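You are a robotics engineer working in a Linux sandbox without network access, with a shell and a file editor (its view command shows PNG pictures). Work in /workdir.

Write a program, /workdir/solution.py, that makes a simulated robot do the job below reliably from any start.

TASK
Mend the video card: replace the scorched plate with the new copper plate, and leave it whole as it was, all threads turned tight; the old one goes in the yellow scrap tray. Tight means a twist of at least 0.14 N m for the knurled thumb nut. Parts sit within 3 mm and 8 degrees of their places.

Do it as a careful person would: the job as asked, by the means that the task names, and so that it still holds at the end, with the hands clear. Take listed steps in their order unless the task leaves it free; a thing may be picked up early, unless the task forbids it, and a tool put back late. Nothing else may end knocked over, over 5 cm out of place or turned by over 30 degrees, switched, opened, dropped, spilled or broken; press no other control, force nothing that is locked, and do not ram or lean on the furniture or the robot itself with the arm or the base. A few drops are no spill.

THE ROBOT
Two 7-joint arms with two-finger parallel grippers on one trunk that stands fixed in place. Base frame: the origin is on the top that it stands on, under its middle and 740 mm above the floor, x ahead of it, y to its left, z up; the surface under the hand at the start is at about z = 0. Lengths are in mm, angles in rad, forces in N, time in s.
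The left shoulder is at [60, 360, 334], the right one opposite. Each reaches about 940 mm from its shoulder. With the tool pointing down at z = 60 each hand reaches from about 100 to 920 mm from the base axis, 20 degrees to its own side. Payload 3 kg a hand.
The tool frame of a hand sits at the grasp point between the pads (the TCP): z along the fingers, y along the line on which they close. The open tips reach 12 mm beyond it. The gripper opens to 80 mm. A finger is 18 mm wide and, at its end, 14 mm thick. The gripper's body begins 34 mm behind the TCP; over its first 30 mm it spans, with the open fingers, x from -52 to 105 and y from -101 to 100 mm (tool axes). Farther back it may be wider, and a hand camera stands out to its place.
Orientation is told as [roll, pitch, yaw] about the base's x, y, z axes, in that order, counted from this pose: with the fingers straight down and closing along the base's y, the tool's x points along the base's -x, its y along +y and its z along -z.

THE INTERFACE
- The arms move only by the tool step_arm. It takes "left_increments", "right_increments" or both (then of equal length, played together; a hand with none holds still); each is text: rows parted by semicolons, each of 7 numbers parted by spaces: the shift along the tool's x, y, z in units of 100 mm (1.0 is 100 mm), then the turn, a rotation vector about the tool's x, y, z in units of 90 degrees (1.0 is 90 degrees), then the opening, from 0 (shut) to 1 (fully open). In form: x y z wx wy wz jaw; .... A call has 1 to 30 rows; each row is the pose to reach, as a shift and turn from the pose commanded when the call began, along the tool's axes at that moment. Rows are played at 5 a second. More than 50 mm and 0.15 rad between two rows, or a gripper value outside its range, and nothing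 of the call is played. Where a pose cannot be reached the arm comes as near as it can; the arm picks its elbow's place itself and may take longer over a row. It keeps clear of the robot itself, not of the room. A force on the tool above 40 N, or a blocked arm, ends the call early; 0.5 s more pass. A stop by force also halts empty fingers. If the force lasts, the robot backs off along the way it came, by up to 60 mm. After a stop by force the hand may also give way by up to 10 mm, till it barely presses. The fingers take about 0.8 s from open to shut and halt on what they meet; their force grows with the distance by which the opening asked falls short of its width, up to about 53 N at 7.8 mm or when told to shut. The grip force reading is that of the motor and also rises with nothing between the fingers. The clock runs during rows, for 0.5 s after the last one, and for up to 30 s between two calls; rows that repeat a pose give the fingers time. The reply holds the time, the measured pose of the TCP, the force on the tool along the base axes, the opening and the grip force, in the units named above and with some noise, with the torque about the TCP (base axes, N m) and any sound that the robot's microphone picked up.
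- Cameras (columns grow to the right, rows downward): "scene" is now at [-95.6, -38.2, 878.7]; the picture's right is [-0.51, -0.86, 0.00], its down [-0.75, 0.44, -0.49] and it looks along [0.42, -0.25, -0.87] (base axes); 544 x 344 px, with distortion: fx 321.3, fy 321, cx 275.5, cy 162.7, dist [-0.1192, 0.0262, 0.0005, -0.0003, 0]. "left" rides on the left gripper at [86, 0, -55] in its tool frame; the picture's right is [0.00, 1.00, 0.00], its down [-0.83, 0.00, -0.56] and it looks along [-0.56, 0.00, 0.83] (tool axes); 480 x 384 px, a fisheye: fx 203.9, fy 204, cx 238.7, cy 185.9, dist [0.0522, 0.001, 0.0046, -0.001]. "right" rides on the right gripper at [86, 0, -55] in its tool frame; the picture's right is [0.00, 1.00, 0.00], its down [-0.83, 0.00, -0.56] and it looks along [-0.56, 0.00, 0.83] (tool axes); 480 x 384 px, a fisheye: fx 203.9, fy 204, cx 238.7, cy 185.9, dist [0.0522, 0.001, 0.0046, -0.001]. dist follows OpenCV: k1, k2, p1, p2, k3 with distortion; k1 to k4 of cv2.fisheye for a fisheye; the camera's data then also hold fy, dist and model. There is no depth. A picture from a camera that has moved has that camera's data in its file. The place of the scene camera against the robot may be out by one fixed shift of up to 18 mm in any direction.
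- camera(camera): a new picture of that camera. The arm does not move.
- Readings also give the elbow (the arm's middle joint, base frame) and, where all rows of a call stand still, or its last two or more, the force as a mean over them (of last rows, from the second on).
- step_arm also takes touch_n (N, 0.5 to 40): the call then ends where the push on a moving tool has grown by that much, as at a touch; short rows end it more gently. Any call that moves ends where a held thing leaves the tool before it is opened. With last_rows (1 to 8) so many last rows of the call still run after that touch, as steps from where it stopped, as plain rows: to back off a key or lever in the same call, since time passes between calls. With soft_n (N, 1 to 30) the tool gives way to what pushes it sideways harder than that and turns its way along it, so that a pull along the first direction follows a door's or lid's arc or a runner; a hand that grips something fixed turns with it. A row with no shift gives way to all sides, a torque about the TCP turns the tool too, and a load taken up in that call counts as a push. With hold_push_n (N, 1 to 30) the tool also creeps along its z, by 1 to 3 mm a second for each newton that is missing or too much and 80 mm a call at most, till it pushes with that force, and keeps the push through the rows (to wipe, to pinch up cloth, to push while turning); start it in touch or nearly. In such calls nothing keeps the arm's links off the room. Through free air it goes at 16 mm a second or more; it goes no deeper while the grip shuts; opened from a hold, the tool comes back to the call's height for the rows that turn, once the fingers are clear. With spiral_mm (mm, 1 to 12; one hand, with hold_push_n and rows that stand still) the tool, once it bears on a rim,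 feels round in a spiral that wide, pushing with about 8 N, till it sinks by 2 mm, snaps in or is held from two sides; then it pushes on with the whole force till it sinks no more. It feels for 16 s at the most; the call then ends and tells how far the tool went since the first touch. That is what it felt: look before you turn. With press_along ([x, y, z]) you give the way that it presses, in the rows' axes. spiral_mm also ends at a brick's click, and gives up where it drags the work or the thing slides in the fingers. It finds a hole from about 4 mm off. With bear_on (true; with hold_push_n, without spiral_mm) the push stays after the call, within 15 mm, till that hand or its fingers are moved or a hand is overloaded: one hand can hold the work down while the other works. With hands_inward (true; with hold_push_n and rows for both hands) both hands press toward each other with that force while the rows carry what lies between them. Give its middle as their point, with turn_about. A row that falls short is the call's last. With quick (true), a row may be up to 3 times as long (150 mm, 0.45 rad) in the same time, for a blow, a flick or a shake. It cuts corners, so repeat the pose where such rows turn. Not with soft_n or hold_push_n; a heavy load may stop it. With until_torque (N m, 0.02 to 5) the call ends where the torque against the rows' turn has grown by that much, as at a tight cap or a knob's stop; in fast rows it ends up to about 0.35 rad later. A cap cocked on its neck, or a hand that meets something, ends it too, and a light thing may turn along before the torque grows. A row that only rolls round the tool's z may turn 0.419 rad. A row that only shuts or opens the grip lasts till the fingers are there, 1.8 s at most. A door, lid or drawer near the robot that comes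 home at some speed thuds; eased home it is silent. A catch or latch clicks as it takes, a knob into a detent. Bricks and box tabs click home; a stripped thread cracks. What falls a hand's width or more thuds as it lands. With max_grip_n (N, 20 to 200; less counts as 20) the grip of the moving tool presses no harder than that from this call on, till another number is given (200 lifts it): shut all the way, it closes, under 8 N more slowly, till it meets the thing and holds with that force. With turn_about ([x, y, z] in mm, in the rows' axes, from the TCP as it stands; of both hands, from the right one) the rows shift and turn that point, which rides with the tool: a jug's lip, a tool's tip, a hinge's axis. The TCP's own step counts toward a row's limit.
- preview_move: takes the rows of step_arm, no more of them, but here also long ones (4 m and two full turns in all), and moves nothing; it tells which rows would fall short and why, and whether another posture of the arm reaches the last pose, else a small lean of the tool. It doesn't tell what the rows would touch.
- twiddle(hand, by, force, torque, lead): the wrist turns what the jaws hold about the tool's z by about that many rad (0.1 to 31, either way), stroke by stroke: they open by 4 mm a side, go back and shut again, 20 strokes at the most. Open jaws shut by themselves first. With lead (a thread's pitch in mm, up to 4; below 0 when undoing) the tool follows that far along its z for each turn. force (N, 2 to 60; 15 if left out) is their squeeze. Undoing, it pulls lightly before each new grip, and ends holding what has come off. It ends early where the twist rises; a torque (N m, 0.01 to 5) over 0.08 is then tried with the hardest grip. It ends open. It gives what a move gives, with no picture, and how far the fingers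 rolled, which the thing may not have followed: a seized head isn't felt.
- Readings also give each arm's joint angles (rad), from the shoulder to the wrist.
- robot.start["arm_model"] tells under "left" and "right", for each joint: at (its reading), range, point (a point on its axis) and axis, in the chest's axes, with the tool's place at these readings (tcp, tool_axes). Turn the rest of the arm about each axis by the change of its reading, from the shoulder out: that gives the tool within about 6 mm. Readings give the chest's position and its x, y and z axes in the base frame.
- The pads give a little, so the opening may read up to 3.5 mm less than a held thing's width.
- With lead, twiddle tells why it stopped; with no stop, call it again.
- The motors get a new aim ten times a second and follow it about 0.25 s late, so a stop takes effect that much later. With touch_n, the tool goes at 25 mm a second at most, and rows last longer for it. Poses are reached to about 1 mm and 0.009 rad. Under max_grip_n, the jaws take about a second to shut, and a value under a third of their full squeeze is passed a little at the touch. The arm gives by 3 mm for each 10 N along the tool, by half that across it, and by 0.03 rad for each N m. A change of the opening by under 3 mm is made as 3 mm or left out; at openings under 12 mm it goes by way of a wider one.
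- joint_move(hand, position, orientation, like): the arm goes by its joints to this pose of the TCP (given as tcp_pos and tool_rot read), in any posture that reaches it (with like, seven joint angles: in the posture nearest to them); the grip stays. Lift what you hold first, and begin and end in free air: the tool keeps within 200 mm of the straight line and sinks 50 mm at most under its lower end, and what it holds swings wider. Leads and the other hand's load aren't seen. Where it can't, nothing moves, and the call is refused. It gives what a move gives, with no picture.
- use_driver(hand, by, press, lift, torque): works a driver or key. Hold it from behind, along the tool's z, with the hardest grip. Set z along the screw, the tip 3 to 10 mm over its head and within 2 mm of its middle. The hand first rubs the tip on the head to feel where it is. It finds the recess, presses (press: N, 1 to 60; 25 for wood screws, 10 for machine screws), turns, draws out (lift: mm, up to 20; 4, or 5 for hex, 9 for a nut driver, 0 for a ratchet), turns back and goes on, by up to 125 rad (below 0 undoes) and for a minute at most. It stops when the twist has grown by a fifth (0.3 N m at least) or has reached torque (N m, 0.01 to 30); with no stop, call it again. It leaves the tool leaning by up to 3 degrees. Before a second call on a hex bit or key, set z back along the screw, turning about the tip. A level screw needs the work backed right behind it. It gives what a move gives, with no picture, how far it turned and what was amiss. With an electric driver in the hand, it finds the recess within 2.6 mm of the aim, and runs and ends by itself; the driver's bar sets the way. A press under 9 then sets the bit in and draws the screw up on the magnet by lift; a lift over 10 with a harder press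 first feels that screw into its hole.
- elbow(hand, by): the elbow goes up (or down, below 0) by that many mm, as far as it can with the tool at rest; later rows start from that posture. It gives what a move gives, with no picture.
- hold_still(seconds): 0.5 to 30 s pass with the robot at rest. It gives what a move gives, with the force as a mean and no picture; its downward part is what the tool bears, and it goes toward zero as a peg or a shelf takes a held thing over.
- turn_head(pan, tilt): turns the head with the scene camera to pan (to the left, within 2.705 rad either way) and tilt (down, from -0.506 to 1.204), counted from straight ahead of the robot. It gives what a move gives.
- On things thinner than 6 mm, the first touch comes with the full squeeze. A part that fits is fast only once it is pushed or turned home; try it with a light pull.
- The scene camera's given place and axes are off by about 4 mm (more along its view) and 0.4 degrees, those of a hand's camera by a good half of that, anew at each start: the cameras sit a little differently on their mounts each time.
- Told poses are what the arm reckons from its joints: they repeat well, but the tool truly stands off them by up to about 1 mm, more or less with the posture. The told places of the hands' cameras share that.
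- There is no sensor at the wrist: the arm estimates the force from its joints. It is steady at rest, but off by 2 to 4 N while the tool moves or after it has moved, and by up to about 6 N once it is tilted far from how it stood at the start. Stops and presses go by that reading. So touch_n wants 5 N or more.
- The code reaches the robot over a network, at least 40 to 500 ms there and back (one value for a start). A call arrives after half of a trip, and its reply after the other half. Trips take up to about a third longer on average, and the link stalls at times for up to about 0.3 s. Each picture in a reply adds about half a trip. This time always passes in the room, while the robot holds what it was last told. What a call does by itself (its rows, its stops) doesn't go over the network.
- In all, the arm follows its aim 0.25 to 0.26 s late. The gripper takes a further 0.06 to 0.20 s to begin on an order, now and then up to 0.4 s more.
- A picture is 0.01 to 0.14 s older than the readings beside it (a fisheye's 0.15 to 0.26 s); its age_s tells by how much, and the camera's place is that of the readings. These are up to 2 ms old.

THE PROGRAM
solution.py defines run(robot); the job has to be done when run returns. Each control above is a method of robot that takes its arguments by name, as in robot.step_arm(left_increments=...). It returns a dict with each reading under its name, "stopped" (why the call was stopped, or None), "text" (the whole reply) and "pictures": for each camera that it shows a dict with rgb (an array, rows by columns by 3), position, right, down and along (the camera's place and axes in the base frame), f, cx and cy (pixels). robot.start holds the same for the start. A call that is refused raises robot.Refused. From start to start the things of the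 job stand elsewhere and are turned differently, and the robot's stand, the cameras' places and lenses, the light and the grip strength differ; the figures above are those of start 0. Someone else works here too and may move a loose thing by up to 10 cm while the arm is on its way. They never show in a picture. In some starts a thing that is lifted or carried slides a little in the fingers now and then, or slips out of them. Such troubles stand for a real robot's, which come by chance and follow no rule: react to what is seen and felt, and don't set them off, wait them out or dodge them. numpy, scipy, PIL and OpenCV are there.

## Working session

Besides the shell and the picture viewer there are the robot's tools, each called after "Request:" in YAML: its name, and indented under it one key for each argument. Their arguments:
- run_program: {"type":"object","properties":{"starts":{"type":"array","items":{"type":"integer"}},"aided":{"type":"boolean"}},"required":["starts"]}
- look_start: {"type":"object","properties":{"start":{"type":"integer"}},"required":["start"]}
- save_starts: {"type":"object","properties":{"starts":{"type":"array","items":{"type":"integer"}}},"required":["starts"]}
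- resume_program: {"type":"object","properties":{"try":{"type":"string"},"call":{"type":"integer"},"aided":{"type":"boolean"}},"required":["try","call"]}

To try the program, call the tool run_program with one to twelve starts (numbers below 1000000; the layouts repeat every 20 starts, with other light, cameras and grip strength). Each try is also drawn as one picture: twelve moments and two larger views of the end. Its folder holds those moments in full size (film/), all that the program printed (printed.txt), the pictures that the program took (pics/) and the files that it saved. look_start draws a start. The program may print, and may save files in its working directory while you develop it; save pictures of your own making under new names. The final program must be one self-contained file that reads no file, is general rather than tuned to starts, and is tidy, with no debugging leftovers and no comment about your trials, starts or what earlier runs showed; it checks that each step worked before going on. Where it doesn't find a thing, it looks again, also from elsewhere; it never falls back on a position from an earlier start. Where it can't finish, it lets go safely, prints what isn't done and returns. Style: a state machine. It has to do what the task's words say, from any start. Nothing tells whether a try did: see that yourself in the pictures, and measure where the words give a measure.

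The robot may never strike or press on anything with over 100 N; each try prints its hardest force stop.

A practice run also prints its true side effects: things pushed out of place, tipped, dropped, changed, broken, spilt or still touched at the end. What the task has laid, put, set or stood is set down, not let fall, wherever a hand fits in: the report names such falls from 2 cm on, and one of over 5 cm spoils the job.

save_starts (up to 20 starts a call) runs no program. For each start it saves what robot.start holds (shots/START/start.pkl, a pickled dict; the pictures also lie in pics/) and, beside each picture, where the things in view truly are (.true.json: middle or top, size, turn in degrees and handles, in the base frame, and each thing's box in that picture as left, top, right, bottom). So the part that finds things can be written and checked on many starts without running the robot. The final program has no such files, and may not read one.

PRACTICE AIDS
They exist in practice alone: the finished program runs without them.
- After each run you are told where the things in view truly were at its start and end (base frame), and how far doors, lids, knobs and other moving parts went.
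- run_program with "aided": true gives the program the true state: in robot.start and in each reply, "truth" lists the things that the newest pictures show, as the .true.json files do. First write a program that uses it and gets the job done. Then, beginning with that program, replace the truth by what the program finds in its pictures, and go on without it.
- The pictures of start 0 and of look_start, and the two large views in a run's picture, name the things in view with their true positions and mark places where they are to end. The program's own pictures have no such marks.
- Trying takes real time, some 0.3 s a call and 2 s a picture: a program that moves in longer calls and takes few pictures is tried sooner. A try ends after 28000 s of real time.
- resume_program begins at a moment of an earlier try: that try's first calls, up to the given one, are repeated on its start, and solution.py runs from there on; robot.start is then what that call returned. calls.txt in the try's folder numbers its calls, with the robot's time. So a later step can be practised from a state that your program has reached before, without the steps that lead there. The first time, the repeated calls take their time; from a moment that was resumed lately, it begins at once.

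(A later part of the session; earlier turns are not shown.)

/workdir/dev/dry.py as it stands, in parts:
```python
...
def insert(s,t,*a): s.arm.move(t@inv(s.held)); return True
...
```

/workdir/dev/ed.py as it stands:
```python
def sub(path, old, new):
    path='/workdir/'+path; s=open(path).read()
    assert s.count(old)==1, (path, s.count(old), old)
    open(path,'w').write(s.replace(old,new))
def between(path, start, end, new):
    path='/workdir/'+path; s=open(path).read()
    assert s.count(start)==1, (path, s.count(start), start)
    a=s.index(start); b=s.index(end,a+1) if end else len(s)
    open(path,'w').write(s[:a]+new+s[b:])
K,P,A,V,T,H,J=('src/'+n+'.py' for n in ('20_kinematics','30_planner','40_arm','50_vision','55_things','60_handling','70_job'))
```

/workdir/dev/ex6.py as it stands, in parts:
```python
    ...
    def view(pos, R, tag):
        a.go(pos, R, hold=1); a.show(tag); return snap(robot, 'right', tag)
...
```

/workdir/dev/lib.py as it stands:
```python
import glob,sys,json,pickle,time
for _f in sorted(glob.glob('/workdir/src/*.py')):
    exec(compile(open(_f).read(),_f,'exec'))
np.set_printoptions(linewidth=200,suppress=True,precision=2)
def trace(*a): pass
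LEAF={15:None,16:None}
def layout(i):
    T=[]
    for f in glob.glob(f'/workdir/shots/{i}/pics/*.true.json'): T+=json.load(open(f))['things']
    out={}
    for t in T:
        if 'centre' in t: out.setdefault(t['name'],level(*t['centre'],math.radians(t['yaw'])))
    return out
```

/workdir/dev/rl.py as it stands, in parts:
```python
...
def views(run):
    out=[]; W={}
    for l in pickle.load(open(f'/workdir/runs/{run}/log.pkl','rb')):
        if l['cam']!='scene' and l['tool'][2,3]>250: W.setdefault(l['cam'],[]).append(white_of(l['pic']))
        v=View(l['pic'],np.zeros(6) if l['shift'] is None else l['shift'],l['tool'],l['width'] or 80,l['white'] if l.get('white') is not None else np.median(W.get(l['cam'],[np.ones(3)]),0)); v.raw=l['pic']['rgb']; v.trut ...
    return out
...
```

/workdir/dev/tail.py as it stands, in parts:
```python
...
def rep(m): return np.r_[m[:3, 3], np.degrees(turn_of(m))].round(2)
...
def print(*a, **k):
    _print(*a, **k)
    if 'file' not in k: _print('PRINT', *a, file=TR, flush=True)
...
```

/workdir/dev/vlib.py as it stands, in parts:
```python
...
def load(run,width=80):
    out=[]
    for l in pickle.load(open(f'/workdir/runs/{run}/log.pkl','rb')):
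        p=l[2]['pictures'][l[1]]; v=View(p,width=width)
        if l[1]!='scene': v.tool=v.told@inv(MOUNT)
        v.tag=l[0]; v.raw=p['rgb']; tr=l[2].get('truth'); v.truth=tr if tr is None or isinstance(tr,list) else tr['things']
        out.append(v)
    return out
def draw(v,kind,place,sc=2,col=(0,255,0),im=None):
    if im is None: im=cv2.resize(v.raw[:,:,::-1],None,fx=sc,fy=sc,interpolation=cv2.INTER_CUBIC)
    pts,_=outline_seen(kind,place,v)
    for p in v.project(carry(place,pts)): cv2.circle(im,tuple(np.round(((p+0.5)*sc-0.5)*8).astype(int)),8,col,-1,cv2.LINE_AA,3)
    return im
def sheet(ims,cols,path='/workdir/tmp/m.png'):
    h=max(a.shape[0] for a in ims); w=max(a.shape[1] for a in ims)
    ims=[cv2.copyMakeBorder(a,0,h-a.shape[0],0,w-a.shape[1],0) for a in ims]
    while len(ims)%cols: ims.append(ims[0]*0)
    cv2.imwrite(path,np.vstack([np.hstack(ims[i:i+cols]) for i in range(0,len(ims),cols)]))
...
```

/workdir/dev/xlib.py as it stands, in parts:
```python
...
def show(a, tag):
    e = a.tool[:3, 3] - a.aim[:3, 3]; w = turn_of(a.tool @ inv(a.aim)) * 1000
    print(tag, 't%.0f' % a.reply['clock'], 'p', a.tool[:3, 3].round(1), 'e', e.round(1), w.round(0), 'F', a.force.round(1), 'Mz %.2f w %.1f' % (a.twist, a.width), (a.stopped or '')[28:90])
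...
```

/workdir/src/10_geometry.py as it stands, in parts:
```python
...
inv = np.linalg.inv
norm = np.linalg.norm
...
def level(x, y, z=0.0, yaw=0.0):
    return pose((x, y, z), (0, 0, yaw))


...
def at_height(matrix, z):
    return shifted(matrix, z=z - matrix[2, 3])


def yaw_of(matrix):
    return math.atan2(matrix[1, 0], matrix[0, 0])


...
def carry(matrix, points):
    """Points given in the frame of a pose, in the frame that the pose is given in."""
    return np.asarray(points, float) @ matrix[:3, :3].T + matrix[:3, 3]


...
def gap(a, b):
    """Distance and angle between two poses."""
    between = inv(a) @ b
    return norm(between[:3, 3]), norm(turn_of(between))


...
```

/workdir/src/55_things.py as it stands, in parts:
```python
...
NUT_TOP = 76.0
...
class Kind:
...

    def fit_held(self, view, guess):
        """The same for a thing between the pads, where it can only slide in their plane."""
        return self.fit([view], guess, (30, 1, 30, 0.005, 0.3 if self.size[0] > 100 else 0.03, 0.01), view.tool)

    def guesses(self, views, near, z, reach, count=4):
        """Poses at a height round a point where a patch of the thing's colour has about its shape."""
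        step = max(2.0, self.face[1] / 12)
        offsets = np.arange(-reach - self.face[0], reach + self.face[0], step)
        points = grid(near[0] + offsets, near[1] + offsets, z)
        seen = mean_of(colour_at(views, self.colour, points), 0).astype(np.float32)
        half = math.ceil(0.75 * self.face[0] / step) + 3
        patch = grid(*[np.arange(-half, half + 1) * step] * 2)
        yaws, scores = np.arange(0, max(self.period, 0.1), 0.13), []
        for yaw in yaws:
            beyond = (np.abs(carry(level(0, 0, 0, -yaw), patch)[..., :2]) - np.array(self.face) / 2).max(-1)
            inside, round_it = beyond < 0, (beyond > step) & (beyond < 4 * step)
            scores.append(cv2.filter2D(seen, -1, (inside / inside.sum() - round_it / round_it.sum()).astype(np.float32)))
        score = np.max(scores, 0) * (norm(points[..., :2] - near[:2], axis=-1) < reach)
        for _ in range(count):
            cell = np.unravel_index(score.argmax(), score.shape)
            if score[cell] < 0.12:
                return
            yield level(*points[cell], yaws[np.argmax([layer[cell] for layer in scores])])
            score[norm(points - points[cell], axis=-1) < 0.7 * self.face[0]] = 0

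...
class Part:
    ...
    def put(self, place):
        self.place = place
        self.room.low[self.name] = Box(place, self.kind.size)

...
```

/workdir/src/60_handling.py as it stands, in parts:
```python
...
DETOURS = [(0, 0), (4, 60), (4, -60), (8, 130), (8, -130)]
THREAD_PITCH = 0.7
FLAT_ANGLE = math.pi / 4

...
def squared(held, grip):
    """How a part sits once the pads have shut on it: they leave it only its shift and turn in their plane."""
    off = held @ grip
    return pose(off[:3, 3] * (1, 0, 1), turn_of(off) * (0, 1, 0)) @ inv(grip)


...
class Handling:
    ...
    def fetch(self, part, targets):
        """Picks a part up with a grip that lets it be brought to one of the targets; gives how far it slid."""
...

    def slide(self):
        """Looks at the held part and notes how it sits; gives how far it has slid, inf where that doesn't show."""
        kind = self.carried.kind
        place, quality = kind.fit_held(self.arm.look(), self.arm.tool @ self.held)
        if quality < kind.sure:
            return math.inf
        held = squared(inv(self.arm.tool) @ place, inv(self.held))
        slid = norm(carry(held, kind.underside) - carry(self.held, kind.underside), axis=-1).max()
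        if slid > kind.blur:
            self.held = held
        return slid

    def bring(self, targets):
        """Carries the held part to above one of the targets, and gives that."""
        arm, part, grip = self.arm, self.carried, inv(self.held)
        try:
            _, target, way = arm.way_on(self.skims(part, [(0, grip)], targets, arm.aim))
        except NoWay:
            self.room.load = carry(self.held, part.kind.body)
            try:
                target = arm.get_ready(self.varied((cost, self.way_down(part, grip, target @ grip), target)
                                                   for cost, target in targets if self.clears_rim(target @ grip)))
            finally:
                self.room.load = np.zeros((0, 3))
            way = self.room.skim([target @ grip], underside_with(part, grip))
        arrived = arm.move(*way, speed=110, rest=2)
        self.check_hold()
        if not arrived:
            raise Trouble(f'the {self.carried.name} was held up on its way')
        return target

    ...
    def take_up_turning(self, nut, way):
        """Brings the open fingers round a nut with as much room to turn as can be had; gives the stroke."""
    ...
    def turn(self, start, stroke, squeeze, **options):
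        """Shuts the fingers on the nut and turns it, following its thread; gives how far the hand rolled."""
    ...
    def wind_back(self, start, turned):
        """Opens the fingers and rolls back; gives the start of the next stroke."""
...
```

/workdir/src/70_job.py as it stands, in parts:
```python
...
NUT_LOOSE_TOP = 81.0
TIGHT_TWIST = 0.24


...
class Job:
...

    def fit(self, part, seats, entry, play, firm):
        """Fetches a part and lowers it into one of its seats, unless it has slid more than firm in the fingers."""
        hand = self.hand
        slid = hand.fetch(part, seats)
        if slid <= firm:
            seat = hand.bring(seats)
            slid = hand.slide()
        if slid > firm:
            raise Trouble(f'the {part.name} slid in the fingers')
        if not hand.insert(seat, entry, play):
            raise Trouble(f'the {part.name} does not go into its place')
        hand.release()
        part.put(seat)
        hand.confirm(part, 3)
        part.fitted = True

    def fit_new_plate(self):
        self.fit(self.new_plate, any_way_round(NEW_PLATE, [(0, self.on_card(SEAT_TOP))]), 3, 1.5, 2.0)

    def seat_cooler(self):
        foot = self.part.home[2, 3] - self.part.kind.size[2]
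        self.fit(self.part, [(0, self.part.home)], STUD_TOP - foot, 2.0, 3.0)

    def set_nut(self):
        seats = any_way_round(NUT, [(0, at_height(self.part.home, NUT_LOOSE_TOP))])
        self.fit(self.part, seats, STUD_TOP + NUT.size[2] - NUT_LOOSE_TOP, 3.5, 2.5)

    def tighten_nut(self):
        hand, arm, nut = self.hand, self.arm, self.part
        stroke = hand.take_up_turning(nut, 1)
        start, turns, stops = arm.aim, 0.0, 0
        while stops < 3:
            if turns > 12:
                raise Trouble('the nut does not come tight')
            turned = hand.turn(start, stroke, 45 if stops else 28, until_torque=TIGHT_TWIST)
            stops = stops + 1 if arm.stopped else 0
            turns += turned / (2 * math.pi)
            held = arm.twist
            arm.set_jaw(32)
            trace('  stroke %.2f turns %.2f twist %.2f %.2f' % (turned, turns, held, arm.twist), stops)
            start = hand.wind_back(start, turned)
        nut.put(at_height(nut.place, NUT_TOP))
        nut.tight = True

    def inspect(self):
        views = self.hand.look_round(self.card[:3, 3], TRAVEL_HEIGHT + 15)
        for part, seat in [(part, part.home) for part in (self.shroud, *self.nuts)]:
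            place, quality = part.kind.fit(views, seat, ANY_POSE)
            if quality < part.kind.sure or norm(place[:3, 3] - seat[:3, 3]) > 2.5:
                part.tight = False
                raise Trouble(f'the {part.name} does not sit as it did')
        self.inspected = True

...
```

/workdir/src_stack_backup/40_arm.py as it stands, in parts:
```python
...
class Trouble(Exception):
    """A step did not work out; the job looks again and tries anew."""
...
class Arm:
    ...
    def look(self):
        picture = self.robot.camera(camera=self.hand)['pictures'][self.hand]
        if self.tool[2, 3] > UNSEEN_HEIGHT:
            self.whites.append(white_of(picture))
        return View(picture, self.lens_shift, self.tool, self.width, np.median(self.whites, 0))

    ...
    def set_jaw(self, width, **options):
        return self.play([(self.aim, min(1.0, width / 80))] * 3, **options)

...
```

```bash
cd /workdir; cat dev/tail.py; cat dev/dry.py; cat dev/all.sh; cat dev/w2.py; cat dev/tr.sh; cat dev/t22.py; cat dev/rl.py; ls; ls runs 2>/dev/null | tail -30
```

```text
# ---- development tracing
import pickle, time, traceback
np.set_printoptions(linewidth=220, suppress=True, precision=2)
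FITS, LOG, TR = [], [], open('trace.txt', 'w')
def rep(m): return np.r_[m[:3, 3], np.degrees(turn_of(m))].round(2)
def trace(*a): print(*a, file=TR, flush=True)
class Spy:
    def __init__(self, robot):
        self.r, self.start, self.Refused, self.n, self.clock, self.truth = robot, robot.start, robot.Refused, 0, 0, {}
        self.cpu = time.process_time()
    def __getattr__(self, name):
        f = getattr(self.r, name)
        def call(**k):
            self.n += 1
            t_before = self.clock + time.process_time() - self.cpu
            try: r = f(**k)
            except self.Refused as e:
                trace('   #%d' % self.n, name, 'REFUSED', np.array(k.get('like', [])), np.array(k.get('position', [])), str(e)[:200]); raise
            self.clock = r.get('clock', self.clock); self.cpu = time.process_time()
            T = r.get('truth') or []
            T = [t for t in (T if isinstance(T, list) else T['things']) if 'centre' in t]
            if name == 'camera':
                arm = JOB.arms.get(k['camera'])
                LOG.append(dict(n=self.n, cam=k['camera'], pic=r['pictures'][k['camera']], truth=T, state=STATE[0], tool=arm and arm.tool.copy(), width=arm and arm.width, shift=arm and arm.lens_shift.copy(), white=arm and np.median(arm.whites, 0)))
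                trace('   #%d picture %d' % (self.n, len(LOG) - 1), '; '.join('%s %s y%s t%s' % (t['name'].split()[0] if 'plate' in t['name'] else t['name'].split()[-1], t['centre'], t['yaw'], t['tilt']) for t in T if any(w in t['name'] for w in WATCH[0])))
            elif name == 'preview_move':
                if 'short' in r['text']: trace('   #%d preview' % self.n, r['text'][:230])
            else:
                h = k.get('hand') or ('left' if 'left_increments' in k else 'right')
                opt = {a: b for a, b in k.items() if 'incr' not in a and a not in ('hand', 'position', 'orientation', 'like', 'press_along')}
                rows = k.get(h + '_increments', '').count(';') + 1
                extra = ' | '.join(l for l in r['text'].split('\n') if not l.startswith(('left', 'right', 'chest', 'head', 'clock')))[:260]
                trace('   #%d t%.0f %s %s' % (self.n, self.clock, h[0], 'rows%d' % rows if name == 'step_arm' else name), opt or '', r[h + '_tcp_pos'], r[h + '_tool_rot'], 'F', r[h + '_force'], 'Mz', r[h + '_moment'][2], 'w', r[h + '_grip_width'], (r[h + '_joint angles'], 'dev %.2f' % np.abs(np.array(k['like']) - r[h + '_joint angles']).max()) if name == 'joint_move' else '', extra)
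            return r
        return call
STATE, WATCH = [''], [()]
def wrap_method(cls, name, before=None, after=None):
    f = getattr(cls, name)
    def g(self, *a, **k):
        if before: before(self, *a, **k)
        t0 = time.process_time()
        r = f(self, *a, **k)
        if after: after(self, r, time.process_time() - t0, *a, **k)
        return r
    setattr(cls, name, g)
for _s in State:
    if hasattr(Job, _s.name.lower()):
        def _b(self, _s=_s):
            STATE[0] = _s.name; trace('==', _s.name, self.part and self.part.name, self.arm.hand, 't%.0f' % self.robot.clock)
            if _s.name == 'RECOVER': return
            WATCH[0] = ('nut',) if 'NUT' in _s.name else ('shroud', 'sink', 'fan') if 'COOLER' in _s.name else ('scorched', 'tray') if 'OLD' in _s.name else ('copper',) if 'NEW' in _s.name else ()
        wrap_method(Job, _s.name.lower(), _b)
KINDS = {id(v): k for k, v in globals().items() if isinstance(v, Kind)}
wrap_method(Kind, 'fit', after=lambda s, r, t, views, place, *a, **k: (trace('  fit', KINDS[id(s)], len(views), rep(r[0]), 'q%.2f' % r[1], 'moved', rep(inv(place) @ r[0])), FITS.append((KINDS[id(s)], len(LOG), len(views), place, a, r))))
wrap_method(Room, 'plans', after=lambda s, r, t, *a, **k: trace('  plans', len(r), '%.1fs' % t, *([r[0][0], 'slack %.1f' % s.slack_along(a[0], [r[0][0]], r[0][1][:1] + densify(r[0][1], 30, 0.3))[0]] if r else [])))
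wrap_method(Handling, 'slide', after=lambda s, r, t: trace('  slide %.2f' % r, rep(s.held)))
wrap_method(Handling, 'insert', after=lambda s, r, t, target, *a: trace('  insert', r, 'over %.2f' % s.height_over(target), rep(inv(target) @ s.arm.tool @ s.held)))
wrap_method(Job, 'calibrate', after=lambda s, r, t, *a: trace('  calibrated', r is not None and rep(r), s.arm.lens_shift * [1, 1, 1, 1000, 1000, 1000]))
wrap_method(Job, 'ease', after=lambda s, r, t, h: trace('  ease', h, round(r, 1), '%.1fs' % t))
_leaf = find_leaflet
def find_leaflet(views, card):
    r = _leaf(views, card); trace('  leaflet', None if r is None else rep(r @ level(0, 96.5))); return r
_print = print
def print(*a, **k):
    _print(*a, **k)
    if 'file' not in k: _print('PRINT', *a, file=TR, flush=True)
def run(robot):
    global JOB
    spy = Spy(robot); JOB = Job(spy)
    try: JOB.run()
    except Exception:
        trace(traceback.format_exc()); _print(traceback.format_exc()[-600:])
    finally:
        pickle.dump(LOG, open('log.pkl', 'wb')); pickle.dump(FITS, open('fits.pkl', 'wb')); _print('end t%.0f calls %d' % (spy.clock, spy.n))
MOST_TROUBLES_IN_A_STEP = 3
"""Offline dry run of the planning for a layout."""
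exec(open('/workdir/dev/t12.py').read().split("if __name__")[0])
class Bot:
    class Refused(Exception): pass
    def __init__(s,i): s.start=pickle.load(open(f'/workdir/shots/{i}/start.pkl','rb'))
OUT=[]; SWITCH=[True]
def say(*a): OUT.append(' '.join(str(x) for x in a))
def fam(q): return ('F+' if q[4]>1.7 else 'F-' if q[4]<-1.7 else 'n')
def play(self,rows,**o):
    tools=densify([self.tool]+[t for t,_ in rows],30,0.3)
    c=follow(self.hand,[self.joints],tools)[0]
    self.minslack=min(getattr(self,'minslack',99),self.room.slack(self.hand,c).min())
    if np.isnan(c[-1]).any(): raise Trouble('follow failed')
    self.joints=self.room.joints[self.hand]=c[-1]; self.aim,self.jaw=rows[-1]; self.tool=self.aim.copy(); self.stopped=None
    return True
def hop(self,q):
    self.joints=self.room.joints[self.hand]=q; self.aim=tool_pose(self.hand,q); self.tool=self.aim.copy(); self.hops=getattr(self,'hops',0)+1; return True
Arm.play,Arm.hop,Arm.can_follow,Arm.look=play,hop,(lambda s,p:True),(lambda s:None)
Kind.fit=lambda s,v,p,*a,**k:(p,1.0)
Handling.holds=lambda s,k:True
Handling.slide=lambda s:0.0
def set_down(s,t): s.arm.move(t@inv(s.held)); s.release()
def insert(s,t,*a): s.arm.move(t@inv(s.held)); return True
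Handling.set_down,Handling.insert=set_down,insert
_lifts=Handling.lifts
def lifts(s,*a): say('HIGH'); return _lifts(s,*a)
Handling.lifts=lifts
def make(i,force=None):
    room,card,L=room_for(i); job=Job(Bot(i)); R=job.room
    def colour(views,c,points):
        p=carry(inv(card),points); m=(p[...,0]>-310)|(p[...,1]<-75); m&=(p[...,1]>-340)&(p[...,1]<400)
        for f in BASE_FEET: m&=f.ground_distance(points)>0
        m&=np.min([s.ground_distance(points) for s in room.tall[:1]+[Box(card,(262,86,1)),Box(tray,(104,104,1)),Box(L['copper plate']@level(39,0),(150,70,1))]],0)>0
        m&=norm(points[...,:2],axis=-1)>55
        return m[None]*1.0
    globals()['colour_at']=colour
    tray=card@level(288,121,24)
    def survey():
        for arm in job.arms.values(): arm.rise(345)
        job.use(min(SIDE,key=lambda h:norm(card[:3,3]-shoulder(h))))
        job.hand.look_round(card[:3,3],OVERVIEW_HEIGHT)
        R.tall=room.tall; job.tray.begin_at(tray); job.new_plate.begin_at(at_height(L['copper plate'],19)); job.note_card(card)
        e={h:round(job.ease(h),1) for h in SIDE}; best=force or max(SIDE,key=e.get); say(e)
        if best!=job.arm.hand: job.use(best); job.hand.look_round(card[:3,3],OVERVIEW_HEIGHT)
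        say('low views',len(job.hand.look_round(card[:3,3],TRAVEL_HEIGHT+5)))
        job.surveyed=True
    def undo():
        s=job.hand.take_up_turning(job.part,-1); say('stroke %.1f'%s); a=job.arm; a.play([(t,0) for t in rolled(a.aim,s,9)])
        g=grip_pose(0,0,NUT.depth,0); job.part.put(a.tool@inv(g)); job.hand.lift(job.part,g)
    def tighten():
        say('stroke %.1f'%job.hand.take_up_turning(job.part,1)); job.part.put(job.part.home); job.part.tight=True
    job.survey,job.undo_nut,job.tighten_nut=survey,undo,tighten
    return job,card
def dry(i,force=None,until=None,verbose=True):
    job,card=make(i,force); state=State.SURVEY; short=[]; failed=None
    while state is not State.DONE and state is not until:
        t0=time.time(); OUT.clear(); part=job.part; name=state.name+(str(job.nuts.index(part)) if 'NUT' in state.name else '')
        for a in job.arms.values(): a.hops=0; a.minslack=99
        try: getattr(job,state.name.lower())(); state,job.part=job.next_step()
        except Trouble as e:
            print(i,job.arm.hand,name,'TROUBLE',e,*OUT,'%.0fs'%(time.time()-t0),flush=True)
            if failed==name or job.hand.carried is not None or not SWITCH[0]: break
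            failed=name; job.use(other(job.arm.hand)); short.append('<'+job.arm.hand+'>'); continue
        line='%s %s hops %d slack %.0f %.0fs'%(name,fam(job.arm.joints),job.arm.hops,job.arm.minslack,time.time()-t0)
        if verbose: print(i,job.arm.hand,line,*OUT,rep(inv(card)@part.place)[[0,1,5]].round() if 'PARK' in name else '',flush=True)
        short.append('!'*('HIGH' in OUT)+'%s/%d/%.0f/%.0fs'%(fam(job.arm.joints),job.arm.hops,job.arm.minslack,time.time()-t0))
    if not verbose: print(i,job.arm.hand,state.name,*short,flush=True)
    return job,card
if __name__=='__main__' and sys.argv[0].endswith('dry.py'):
    for a in sys.argv[1].split(','):
        dry(int(a.rstrip('lr')),{'l':'left','r':'right'}.get(a[-1]),verbose=len(sys.argv)>2)
#!/bin/bash
export OMP_NUM_THREADS=1; cd /workdir
python3 dev/dry.py ${1:-0,1,2,3,10,11,13,14,17,18} $3 > tmp/d1.txt 2>&1 &
python3 dev/dry.py ${2:-4,6,9,5,7,8,12,19,15,16} $3 > tmp/d2.txt 2>&1; wait; cat tmp/d1.txt tmp/d2.txt
exec(open("/workdir/dev/why.py").read().split("if __name__")[0])
SWITCH[0]=False; LOWEST[0]=-99
for a in sys.argv[1].split(','):
    job,card=dry(int(a.rstrip('lr')),{'l':'left','r':'right'}.get(a[-1]),verbose=False)
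    R,H,part,hand=job.room,job.hand,job.part,job.arm.hand
    print({k:(rep(inv(card)@inv(b.to_box))[[0,1,5]].round()) for k,b in R.low.items()})
    R.low.pop(part.name,None)
    targets=job.tray_spots() if part is job.old_plate else any_way_round(NEW_PLATE,[(0,job.on_card(SEAT_TOP))])
    for c,g in part.kind.grips:
        f=part.place@g
        if H.clears_rim(f): print('pick',c,rep(g)[3:].round(),why(R,hand,way_up(hand,f)[::-1]))
        for _,t in targets[:4]:
            if H.clears_rim(f) and H.clears_rim(t@g) and why(R,hand,way_up(hand,f)[::-1]).startswith('OK'): print('     put',why(R,hand,H.way_down(part,g,t@g)))
#!/bin/bash
# tr.sh RUN [from] [to] : compact trace
sed 's/F \[[^]]*\] Mz [^ ]* w [^ ]* *(\[/([/; s/stops so far[^|]*//' /workdir/runs/$1/trace.txt | cut -c1-${W:-230} | sed -n "${2:-1},${3:-9999}p"
exec(open('/workdir/dev/rl.py').read())
V=views('022_start0'); F=pickle.load(open('/workdir/runs/022_start0/fits.pkl','rb'))
ims=[]
for name,n,nv,prior,a,r in F:
    if nv==1 and name in('SHROUD','NEW_PLATE','OLD_PLATE','SINK'):
        v=V[n-1]; kind=globals()[name]
        p,q=kind.fit([v],prior,*a)
        key={'SHROUD':'shroud','NEW_PLATE':'copper','OLD_PLATE':'scorched','SINK':'sink'}[name]
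        t=[t for t in v.truth if key in t['name']]
        print(n-1,name,len(a),rep(p),'q%.2f'%q,'moved',rep(inv(prior)@p),t and (t[0]['centre'],t[0]['yaw']))
        if len(a): ims.append(draw(v,kind,p,1.5))
sheet(ims[:6],3)
exec(open('/workdir/dev/vlib.py').read())
def views(run):
    out=[]; W={}
    for l in pickle.load(open(f'/workdir/runs/{run}/log.pkl','rb')):
        if l['cam']!='scene' and l['tool'][2,3]>250: W.setdefault(l['cam'],[]).append(white_of(l['pic']))
        v=View(l['pic'],np.zeros(6) if l['shift'] is None else l['shift'],l['tool'],l['width'] or 80,l['white'] if l.get('white') is not None else np.median(W.get(l['cam'],[np.ones(3)]),0)); v.raw=l['pic']['rgb']; v.truth=l['truth']; v.state=l['state']; v.n=l['n']; out.append(v)
    return out
def tagged(v,i,sc=1):
    im=cv2.resize(v.raw[:,:,::-1],None,fx=sc,fy=sc,interpolation=cv2.INTER_CUBIC); cv2.putText(im,'%d %s'%(i,v.state),(5,20),0,0.6,(0,255,255),1); return im
if __name__=='__main__' and len(sys.argv)>2 and sys.argv[0].endswith('rl.py'):
    V=views(sys.argv[1]); idx=eval(sys.argv[2]); sc=float(sys.argv[3]) if len(sys.argv)>3 else 1
    sheet([tagged(V[i],i,sc) for i in idx],int(sys.argv[4]) if len(sys.argv)>4 else 4)
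__pycache__
dev
pics
runs
shots
solution.py
src
src_stack_backup
start0
tmp
013_start15
013_start16
013_start17
013_start18
013_start19
013_start4
013_start5
014_start18
015_start4
015_start5
016_start0
016_start13
016_start15
016_start19
016_start4
016_start5
017_start0
017_start15
017_start16
017_start18
018_start0
018_start1
019_start0
020_start0
021_start0
022_start0
022_start5
023_start0
023_start5
024_start9
```

```bash
cd /workdir; ls runs/023_start0 runs/023_start5; cat dev/why.py; cat dev/vlib.py | head -60; cat dev/t12.py | head -40
```

```text
runs/023_start0:
calls.txt
film
film.png
fits.pkl
log.pkl
pics
printed.txt
solution.py
trace.txt

runs/023_start5:
calls.txt
film
film.png
fits.pkl
log.pkl
pics
printed.txt
solution.py
trace.txt
exec(open("/workdir/dev/top.py").read())
def fixed_terms(R,balls,radius):
    u=balls[...,2]-radius; T={}
    T['unseen']=np.maximum(u-UNSEEN_HEIGHT,WORK_RADIUS-norm(balls[...,:2]-R.work,axis=-1)-radius); T['table']=4*(u-12); T['mast']=mast_distance(balls)-radius-7
    for side in SIDE: T['col'+side[0]]=np.maximum(norm(balls[...,:2]-shoulder(side)[:2],axis=-1)-BASE_KEEP_OUT,balls[...,2]-190)-radius
    for k,f in enumerate(BASE_FEET): T['foot%d'%k]=f.distance(balls)-radius-20
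    for k,f in enumerate(R.tall): T['leaf%d'%k]=f.distance(balls)-radius-8
    for k,f in R.low.items(): T[k]=5*(f.distance(balls)-radius)
    return T
def worst(R,hand,q):
    if np.isnan(q).any(): return 'nan'
    balls,tcp,down=arm_shape(hand,q)
    own=distances(balls[NEAR_BALLS],balls[FAR_BALLS])-SELF_GAPS
    T={'q%d'%(k+1):v for k,v in enumerate(200*np.minimum(q-JOINT_LOW,JOINT_HIGH-q)-8)}; k2=sorted(T,key=T.get); T[k2[0]]=max(T[k2[0]],min(T[k2[1]]-10,3)); T['own']=own[SELF_PAIRS].min(); T['straight']=100*(q[3]-.5)
    T['partner']=((distances(balls[MOVING_BALLS],arm_shape(other(hand),R.joints[other(hand)])[0])-BALL_RADIUS).min(-1)-BALL_RADIUS[MOVING_BALLS]-25).min()
    for k,v in fixed_terms(R,balls[MOVING_BALLS],BALL_RADIUS[MOVING_BALLS]).items(): T[k+'/L%d'%BALL_LINK[MOVING_BALLS][v.argmin()]]=v.min()
    k=min(T,key=T.get); return '%s %.0f'%(k,T[k])
def why(R,hand,path,here=None):
    tools=path[:1]+densify(path,30,0.3); hs=R.hand_slack(tools)
    if hs.min()<=0:
        k=hs.argmin(); T=fixed_terms(R,carry(tools[k],BALL_CENTRE[HAND_BALLS]),BALL_RADIUS[HAND_BALLS]); n=min(T,key=lambda n:T[n].min())
        return 'hand %s %.0f at %d/%d %s'%(n,hs.min(),k,len(tools),tools[k][:3,3].round())
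    P=postures_at(hand,tools[0]) if here is None else here[None]
    if here is None:
        P=P[np.abs(P[:,2])<2.3]
        if not len(P): return 'no posture'
        s=R.slack(hand,P,True)
        if s.max()<=0: return 'start '+worst(R,hand,P[s.argmax()])+' (%.0f)'%s.max()
        P=P[s>0]
    C=follow(hand,P,tools); S=R.slack(hand,C); b=S.min(-1).argmax(); k=S[b].argmin()
    if S[b].min()<-900: b=(S>0).cumprod(1).sum(1).argmax(); k=(S[b]>0).argmin()
    return '%s %s at %d/%d %s %s (of %d)'%('OK' if S[b].min()>0 else 'path',worst(R,hand,C[b,k]),k,len(tools),tools[k][:3,3].round(),C[b,k],len(P))
LAST=[]; SWITCH[0]=not sys.argv[0].endswith('why.py')
_plans=Room.plans
def plans(s,hand,options,wanted,from_here=False):
    seen=[]
    def it():
        for o in options: seen.append(o); yield o
    r=_plans(s,hand,it(),wanted,from_here)
    LAST[:]=[copy.copy(s),dict(s.low),hand,seen,s.joints[hand].copy() if from_here else None,r]; return r
Room.plans=plans
import inspect
_play=Arm.play
def play2(self,rows,**o):
    tools=densify([self.tool]+[t for t,_ in rows],30,0.3); c=follow(self.hand,[self.joints],tools)[0]; s=self.room.slack(self.hand,c)
    if s.min()<LOWEST[0]:
        k=s.argmin(); print('    low',[f.function for f in inspect.stack()[1:5]],worst(self.room,self.hand,c[k]),'%d/%d'%(k,len(c)),tools[k][:3,3].round(),'tilt %.2f'%tilt_of(tools[k]),c[k],'from',self.joints)
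    return _play(self,rows,**o)
LOWEST=[-3]; Arm.play=play2
if __name__=='__main__' and sys.argv[0].endswith('why.py'):
    for a in sys.argv[1].split(','):
        job,card=dry(int(a.rstrip('lr')),{'l':'left','r':'right'}.get(a[-1]),verbose=False)
        R,low,hand,seen,here,r=LAST; R.low=low; n=int(sys.argv[2]) if len(sys.argv)>2 else 15
        print('  options',len(seen),'found',len(r),'here',here)
        out=[(c,why(R,hand,p,here)) for c,p,d in seen[:400]]
        import collections; print('  ',collections.Counter(' '.join(w.split()[:2]) for c,w in out).most_common(8))
        out=[o for o in out if not o[1].startswith('hand')] or out
        for c,w in out[::max(1,len(out)//n)]: print('   %.1f'%c,w)
exec(open('/workdir/dev/lib.py').read())
def mount():
    s=pickle.load(open('/workdir/shots/0/start.pkl','rb'))
    t=pose(s['right_tcp_pos'],Rotation.from_euler('xyz',s['right_tool_rot']).as_rotvec())@FINGERS_DOWN
    return inv(t)@View(s['pictures']['right']).told
MOUNT=mount()
def load(run,width=80):
    out=[]
    for l in pickle.load(open(f'/workdir/runs/{run}/log.pkl','rb')):
        p=l[2]['pictures'][l[1]]; v=View(p,width=width)
        if l[1]!='scene': v.tool=v.told@inv(MOUNT)
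        v.tag=l[0]; v.raw=p['rgb']; tr=l[2].get('truth'); v.truth=tr if tr is None or isinstance(tr,list) else tr['things']
        out.append(v)
    return out
def draw(v,kind,place,sc=2,col=(0,255,0),im=None):
    if im is None: im=cv2.resize(v.raw[:,:,::-1],None,fx=sc,fy=sc,interpolation=cv2.INTER_CUBIC)
    pts,_=outline_seen(kind,place,v)
    for p in v.project(carry(place,pts)): cv2.circle(im,tuple(np.round(((p+0.5)*sc-0.5)*8).astype(int)),8,col,-1,cv2.LINE_AA,3)
    return im
def sheet(ims,cols,path='/workdir/tmp/m.png'):
    h=max(a.shape[0] for a in ims); w=max(a.shape[1] for a in ims)
    ims=[cv2.copyMakeBorder(a,0,h-a.shape[0],0,w-a.shape[1],0) for a in ims]
    while len(ims)%cols: ims.append(ims[0]*0)
    cv2.imwrite(path,np.vstack([np.hstack(ims[i:i+cols]) for i in range(0,len(ims),cols)]))
def rep(m): return np.r_[m[:3,3],np.degrees(turn_of(m))].round(2)
exec(open('/workdir/dev/vlib.py').read())
def room_for(i):
    L=layout(i); card=at_height(L['fan shroud'],0); room=Room()
    room.joints={'left':REST.copy(),'right':REST.copy()}; room.work=card[:2,3]; room.low.update(card_solids(card))
    tr=L.get('video card leaflet')
    edge=at_height(tr@level(0,-96.5),0) if tr is not None else card@{15:level(-5,180),16:level(-115,235,0,-0.04)}[i]
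    room.tall=leaflet_solids(edge)
    return room,card,L
if __name__=='__main__':
  for i in (13,17,18,11,0,15,16,19):
    room,card,L=room_for(i); rng=np.random.default_rng(1)
    P=[]
    for z,us in ((375,(0,)),(117,(-86,0,86,288))):
        for u in us:
            q=np.concatenate([postures_at('right',card@level(u,121 if u>200 else 20*(z>300),z,yaw)@FINGERS_DOWN) for yaw in np.arange(0,6.28,0.5)])
            q=q[room.slack('right',q,True)>5]
            if len(q): P+=list(q[rng.integers(len(q),size=2)])
    out=[]
    for k in range(14):
        a,b=rng.choice(len(P),2,replace=False); t0=time.time()
        for seed in range(3):
            r=room.route('right',P[a],P[b],seed)
            if r is not None: break
        out.append('%s(%d,%.1fs)'%('X' if r is None else len(r),seed,time.time()-t0))
        if r is None: print('   ',P[a],P[b])
    print(i,len(P),*out)
```

View /workdir/start0/pics/000_scene.png

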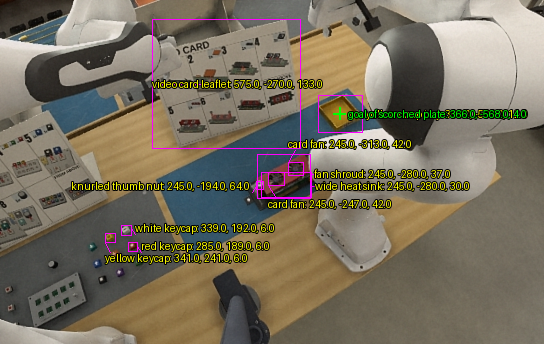

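```bash
cd /workdir; grep -n "stroke\|^==\|slide\|PRINT" runs/023_start0/trace.txt | cut -c1-150; echo; grep -n "^==\|slide\|PRINT" runs/023_start5/trace.txt | cut -c1-150
```

```text
1:== SURVEY None right t0
62:== UNDO_NUT first nut right t82
138:  slide 1.44 [  -0.    0.   -8.   -0. -180.   -0.]
139:== PARK_NUT first nut right t248
150:== UNDO_NUT second nut right t268
183:  slide 2.05 [  -0.    0.   -8.   -0. -180.   -0.]
184:== PARK_NUT second nut right t360
202:== PARK_COOLER shroud right t386
218:  slide 0.47 [  -0.39    0.      0.59   -0.   -179.9    -0.  ]
227:== PARK_COOLER heat sink right t421
248:  slide 1.11 [   2.11   -0.    -11.51 -179.53    0.    -13.03]
257:== SCRAP_OLD_PLATE scorched plate right t467
271:  slide 0.26 [  -2.13   -0.      8.56 -179.13    0.    -17.7 ]
282:== FIT_NEW_PLATE copper plate right t499
327:  slide 0.83 [ -2.17   0.     9.24   0.   167.59   0.  ]
332:  slide 1.27 [ -0.88   0.     9.51   0.   166.86   0.  ]
342:== SEAT_COOLER heat sink right t596
356:  slide 1.79 [   1.87   -0.    -12.27 -179.5     0.    -13.37]
365:  slide 1.01 [   1.7     0.    -11.61 -179.53    0.    -13.06]
379:== SEAT_COOLER shroud right t641
418:  slide 0.74 [  0.27  -0.     0.44 180.    -0.    -0.08]
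432:  slide 0.22 [   0.48    0.      0.45 -180.      0.     -0.03]
443:PRINT Trouble at "put the heat sink and the shroud back": the shroud does not go into its place.
444:== RECOVER shroud right t730
453:== SEAT_COOLER shroud right t743
493:  slide 0.89 [  0.34   0.     0.65   0.   179.81   0.  ]
504:  slide 0.44 [  0.23   0.     0.96   0.   179.88   0.  ]
518:== SET_NUT second nut right t830
534:  slide 2.22 [  -0.6     0.     -7.18   -0.   -173.12   -0.  ]
539:  slide 1.32 [  -0.6     0.     -7.18   -0.   -173.12   -0.  ]
553:== TIGHTEN_NUT second nut right t884
566:  stroke 3.93 turns 0.63 twist -0.18 -0.15 0
570:  stroke 3.93 turns 1.25 twist -0.19 -0.11 0
574:  stroke 3.94 turns 1.88 twist -0.21 -0.24 0
578:  stroke 3.93 turns 2.50 twist -0.09 -0.11 0
582:  stroke 3.93 turns 3.13 twist -0.08 -0.14 0
586:  stroke 0.45 turns 3.20 twist -0.05 0.03 1
590:  stroke 3.93 turns 3.83 twist -0.22 -0.10 0
594:  stroke 3.93 turns 4.45 twist -0.28 -0.18 0
598:  stroke 3.93 turns 5.08 twist -0.10 -0.16 0
602:  stroke 1.60 turns 5.33 twist -0.19 -0.18 1
606:  stroke 3.93 turns 5.96 twist -0.23 -0.24 0
610:  stroke 0.96 turns 6.11 twist -0.11 -0.05 1
614:  stroke 0.16 turns 6.14 twist -0.18 -0.19 2
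618:  stroke 0.26 turns 6.18 twist -0.56 -0.22 3
620:== SET_NUT first nut right t1026
636:  slide 1.52 [  0.24   0.    -7.8   90.   155.88   0.  ]
641:  slide 1.31 [  0.24   0.    -7.8   90.   155.88   0.  ]
652:== TIGHTEN_NUT first nut right t1077
665:  stroke 1.57 turns 0.25 twist -0.17 -0.16 0
669:  stroke 1.57 turns 0.50 twist -0.09 -0.11 0
673:  stroke 0.40 turns 0.56 twist -0.06 -0.06 1
677:  stroke 1.57 turns 0.81 twist 0.02 0.01 0
681:  stroke 1.57 turns 1.06 twist 0.03 0.04 0
685:  stroke 1.57 turns 1.31 twist 0.00 0.06 0
689:  stroke 1.57 turns 1.56 twist -0.13 -0.13 0
693:  stroke 1.57 turns 1.81 twist -0.04 -0.07 0
697:  stroke 0.32 turns 1.87 twist -0.18 -0.18 1
701:  stroke 1.58 turns 2.12 twist -0.18 -0.16 0
705:  stroke 1.57 turns 2.37 twist -0.14 -0.12 0
709:  stroke 1.58 turns 2.62 twist 0.03 0.00 0
713:  stroke 1.57 turns 2.87 twist -0.26 -0.32 0
717:  stroke 0.95 turns 3.02 twist 0.07 0.00 1
721:  stroke 1.58 turns 3.27 twist -0.06 -0.20 0
725:  stroke 1.57 turns 3.52 twist -0.13 -0.16 0
729:  stroke 1.58 turns 3.77 twist -0.16 -0.20 0
733:  stroke 1.57 turns 4.02 twist -0.02 -0.04 0
737:  stroke 1.33 turns 4.23 twist -0.03 -0.02 1
741:  stroke 1.10 turns 4.41 twist -0.01 0.03 2
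745:  stroke 1.58 turns 4.66 twist -0.11 -0.13 0
749:  stroke 1.57 turns 4.91 twist -0.22 -0.17 0
753:  stroke 1.57 turns 5.16 twist -0.21 -0.12 0
757:  stroke 0.15 turns 5.18 twist 0.03 -0.03 1
761:  stroke 1.57 turns 5.43 twist 0.15 -0.11 0
765:  stroke 0.07 turns 5.45 twist -0.11 -0.11 1
769:  stroke 0.26 turns 5.49 twist -0.21 -0.22 2
773:  stroke 0.25 turns 5.53 twist -0.10 -0.05 3
775:== INSPECT None right t1280
801:PRINT The card is mended.

1:== SURVEY None right t0
47:== UNDO_NUT first nut left t58
82:  slide 6.94 [  5.79   0.   -12.15   0.   179.21   0.  ]
83:== PARK_NUT first nut left t153
94:== UNDO_NUT second nut left t168
131:  slide 46.41 [ -42.11    0.     12.21   -0.   -179.03   -0.  ]
132:== PARK_NUT second nut left t270
137:PRINT Trouble at "take the thumb nuts off": the second nut did not come to stand.
138:== RECOVER second nut left t281
143:PRINT Trouble at "put things right after a trouble": the second nut did not come to stand.
144:== RECOVER second nut left t291
149:PRINT Trouble at "put things right after a trouble": the second nut did not come to stand.
150:== RECOVER second nut left t300
155:PRINT Trouble at "put things right after a trouble": the second nut did not come to stand.
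173:PRINT Not done: take the thumb nuts off; take the shroud and the heat sink off; put the scorched plate in the tray; fit the copper plate; put the 
```

```bash
cd /workdir; cat > tmp/e1.py <<'EOF'
exec(open('/workdir/dev/ed.py').read())
between(T,"    def fit_held(","    def guesses(",'''    def fit_held(self, view, guess):
        """The same for a thing between the pads, where it can do little but sink and, if it is long, tip."""
        spread = (1.2, 1, 10, 0.005, 0.3 if self.size[0] > 100 else 0.005, 0.01)
        return self.fit([view], guess, spread, level(*view.tool[:3, 3], yaw_of(view.tool)))

''')
between(H,"    def slide(self):","    def bring(",'''    def slide(self):
        """Looks at the held part and notes how it sits; gives how far it has slid, inf where that doesn't show."""
        kind = self.carried.kind
        place, quality = kind.fit_held(self.arm.look(), self.arm.tool @ self.held)
        held = squared(inv(self.arm.tool) @ place, inv(self.held))
        slid = norm(carry(held, kind.underside) - carry(self.held, kind.underside), axis=-1).max()
        if quality < kind.sure or gap(held, self.held)[0] > kind.depth:
            return math.inf
        if slid > FIRM_HOLD:
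            self.held = held
        return slid

''')
sub(H,"THREAD_PITCH = 0.7\n","FIRM_HOLD = 2.5\nTHREAD_PITCH = 0.7\n")
between(J,"    def fit(self, part, seats","        if not hand.insert(",'''    def fit(self, part, seats, entry, play):
        """Fetches a part and lowers it into one of its seats, unless it has slid in the fingers."""
        hand = self.hand
        slid = hand.fetch(part, seats)
        if slid <= FIRM_HOLD:
            seat = hand.bring(seats)
            slid = hand.slide()
        if slid > FIRM_HOLD:
            raise Trouble(f'the {part.name} slid in the fingers')
''')
sub(J,"3, 1.5, 2.0)","3, 1.5)"); sub(J,"foot, 2.0, 3.0)","foot, 2.0)"); sub(J,"NUT_LOOSE_TOP, 3.5, 2.5)","NUT_LOOSE_TOP, 3.5)")
between(J,"    def tighten_nut(","    def inspect(",'''    def tighten_nut(self):
        """The twist's reading drifts as the arm moves, so only the twist that goes when the fingers open counts."""
        hand, arm, nut = self.hand, self.arm, self.part
        stroke = hand.take_up_turning(nut, 1)
        start, turns, twists = arm.aim, 0.0, [0.0]
        while min(twists[-3:]) < TIGHT_TWIST:
            if turns > 12:
                raise Trouble('the nut does not come tight')
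            turned = hand.turn(start, stroke, TIGHTENING_GRIP, until_torque=TIGHT_TWIST + 0.06)
            if arm.stopped and turned + FIRM_TURN < stroke:
                turned += hand.turn(arm.aim, FIRM_TURN, TIGHTENING_GRIP)
            turns += turned / (2 * math.pi)
            gripping = arm.twist
            arm.set_jaw(32)
            twists.append(arm.twist - gripping)
            start = hand.wind_back(start, turned)
        print(f'The {nut.name} is tight with {np.median(twists[-3:]):.2f} N m.')
        nut.put(at_height(nut.place, NUT_TOP))
        nut.tight = True

''')
sub(J,"TIGHT_TWIST = 0.24\n","TIGHT_TWIST = 0.18\nTIGHTENING_GRIP = 32\nFIRM_TURN = 0.15\n")
EOF
python3 tmp/e1.py; cat dev/lib.py; cat > dev/t23.py <<'EOF'
exec(open('/workdir/dev/rl.py').read())
ims=[]
for run in sys.argv[1].split(','):
  V=views(run); F=pickle.load(open(f'/workdir/runs/{run}/fits.pkl','rb'))
  for name,n,nv,prior,a,r in F:
    if nv==1 and len(a)==2:
        v=V[n-1]; kind=globals()[name]
        p,q=kind.fit_held(v,prior)
        h0=inv(v.tool)@prior; held=squared(inv(v.tool)@p,inv(h0)); slid=norm(carry(held,kind.underside)-carry(h0,kind.underside),axis=-1).max()
        key={'SHROUD':'shroud','NEW_PLATE':'copper','OLD_PLATE':'scorched','SINK':'sink','NUT':'nut'}[name]
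        t=sorted([t for t in v.truth if key in t['name']],key=lambda t:norm(np.array(t['centre'])-prior[:3,3]))
        print(run,n-1,name,rep(p)[:3],'q%.2f'%q,'moved',rep(inv(prior)@p),'slid %.1f'%slid,t and (t[0]['centre']))
        ims.append(draw(v,kind,p,1))
sheet(ims[-8:],4)
EOF
python3 dev/t23.py 022_start0,023_start0,022_start5,023_start5
```

```text
import glob,sys,json,pickle,time
for _f in sorted(glob.glob('/workdir/src/*.py')):
    exec(compile(open(_f).read(),_f,'exec'))
np.set_printoptions(linewidth=200,suppress=True,precision=2)
def trace(*a): pass
LEAF={15:None,16:None}
def layout(i):
    T=[]
    for f in glob.glob(f'/workdir/shots/{i}/pics/*.true.json'): T+=json.load(open(f))['things']
    out={}
    for t in T:
        if 'centre' in t: out.setdefault(t['name'],level(*t['centre'],math.radians(t['yaw'])))
    return out
022_start0 11 NUT [ 246.47 -366.76  101.47] q0.95 moved [-0.38  0.15  0.97 -0.   -0.04  0.  ] slid 1.0 [246.0, -366.0, 89.0]
022_start0 15 NUT [ 246.35 -195.51  101.94] q1.00 moved [ 0.41  1.23  0.87 -0.01  0.04  0.  ] slid 1.0 [245.0, -194.0, 89.0]
022_start0 18 SHROUD [ 247.78 -281.09  105.56] q0.91 moved [-0.11  1.48  0.66  0.    0.35 -0.29] slid 1.3 [247.0, -280.0, 91.0]
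022_start0 21 SINK [ 246.74 -280.91  105.14] q0.95 moved [ 0.28  0.71  0.64 -0.02 -0.29 -0.35] slid 1.2 [246.0, -280.0, 86.0]
022_start0 24 OLD_PLATE [ 246.96 -279.35   44.25] q1.00 moved [ 0.11  0.8   0.15  0.   -0.01  0.03] slid 0.2 [247.0, -279.0, 41.0]
022_start0 28 NEW_PLATE [ 195.28 -497.45   43.91] q0.78 moved [-0.6  -0.85  0.11 -0.   -0.01  0.01] slid 0.6 [194.0, -497.0, 41.0]
022_start0 31 NEW_PLATE [ 333.81 -459.07   43.9 ] q0.90 moved [-0.1  -1.1   0.39  0.02 -0.    0.05] slid 0.4 [333.0, -457.0, 41.0]
022_start0 34 NEW_PLATE [ 333.79 -453.09   43.95] q0.98 moved [-0.01 -0.79  0.35 -0.07 -0.12  0.27] slid 0.4 [333.0, -453.0, 41.0]
022_start0 37 NEW_PLATE [ 334.06 -454.93   43.48] q0.95 moved [ 0.49 -0.55 -0.32 -0.02 -0.15  0.05] slid 0.6 [334.0, -455.0, 41.0]
023_start0 10 NUT [ 247.24 -367.07  100.87] q0.95 moved [ 0.62  1.26  0.47 -0.    0.08  0.  ] slid 0.8 [246.0, -366.0, 88.0]
023_start0 13 NUT [ 244.46 -195.12   94.37] q0.95 moved [-0.19  0.11 -0.23 -0.   -0.01 -0.  ] slid 0.3 [246.0, -195.0, 83.0]
023_start0 16 SHROUD [ 247.17 -281.69  106.  ] q0.91 moved [-0.01  1.17  0.3  -0.03  0.11  0.13] slid 0.5 [246.0, -280.0, 91.0]
023_start0 19 SINK [ 245.88 -281.44  105.79] q0.95 moved [ 0.41  0.75  0.69 -0.04 -0.18 -0.  ] slid 1.1 [245.0, -280.0, 87.0]
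023_start0 22 OLD_PLATE [ 246.4  -280.29   44.51] q0.93 moved [ 0.33  0.93  0.41  0.01 -0.02  0.06] slid 0.5 [246.0, -280.0, 41.0]
023_start0 26 NEW_PLATE [ 194.52 -498.15   44.26] q0.78 moved [-0.23 -1.03  0.47 -0.07 -0.01  0.2 ] slid 0.5 [193.0, -498.0, 41.0]
023_start0 27 NEW_PLATE [ 245.74 -283.01   44.66] q0.98 moved [-1.64 -0.35  0.45 -0.05 -0.12  0.23] slid 1.7 [246.0, -283.0, 42.0]
023_start0 30 SINK [178.72 -82.65  67.31] q0.89 moved [ 0.15 -0.7   1.71 -0.11  0.04 -0.14] slid 1.8 [177.0, -81.0, 48.0]
023_start0 31 SINK [ 246.43 -280.44  104.02] q0.93 moved [-0.07  0.78 -0.69 -0.07 -0.2   0.09] slid 1.0 [246.0, -279.0, 85.0]
023_start0 34 SHROUD [ 377.68 -230.07   67.16] q0.97 moved [-0.03  1.18  0.66  0.04 -0.05  0.18] slid 0.7 [377.0, -229.0, 52.0]
023_start0 35 SHROUD [ 246.65 -280.97  105.34] q0.92 moved [ 0.21  1.15 -0.01  0.09  0.06  0.13] slid 0.2 [246.0, -280.0, 91.0]
023_start0 38 SHROUD [ 377.8  -230.74   67.15] q0.99 moved [-0.49  1.11  0.55  0.    0.09 -0.07] slid 0.9 [377.0, -230.0, 52.0]
023_start0 39 SHROUD [ 247.37 -281.46  105.43] q0.95 moved [ 0.11  1.37 -0.32  0.08  0.08 -0.03] slid 0.4 [246.0, -280.0, 91.0]
023_start0 42 NUT [406.13 -64.58  63.08] q1.00 moved [ 0.45  0.92  1.38 -0.    0.08  0.  ] slid 1.5 [405.0, -64.0, 50.0]
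023_start0 43 NUT [ 246.44 -194.77  101.92] q0.94 moved [ 0.12  0.82  1.33 -0.02  0.02  0.  ] slid 1.3 [246.0, -195.0, 89.0]
023_start0 47 NUT [ 361.74 -395.37   62.43] q0.81 moved [ 0.06  0.84  0.83 -0.06  0.44  0.  ] slid 1.2 [361.0, -395.0, 50.0]
023_start0 48 NUT [ 246.18 -367.83  100.46] q0.86 moved [ 0.49  0.7   0.16 -0.03 -0.02  0.  ] slid 0.4 [246.0, -367.0, 88.0]
023_start5 10 NUT [193.59 -16.54 101.26] q0.78 moved [-0.19 -0.74  1.36  0.02 -0.01  0.  ] slid 1.4 [195.0, -17.0, 88.0]
023_start5 13 NUT [194.11 157.44  99.16] q0.35 moved [-0.52 -1.82 -1.04 -0.37  0.18 -0.  ] slid 1.2 [193.0, 155.0, 89.0]
```

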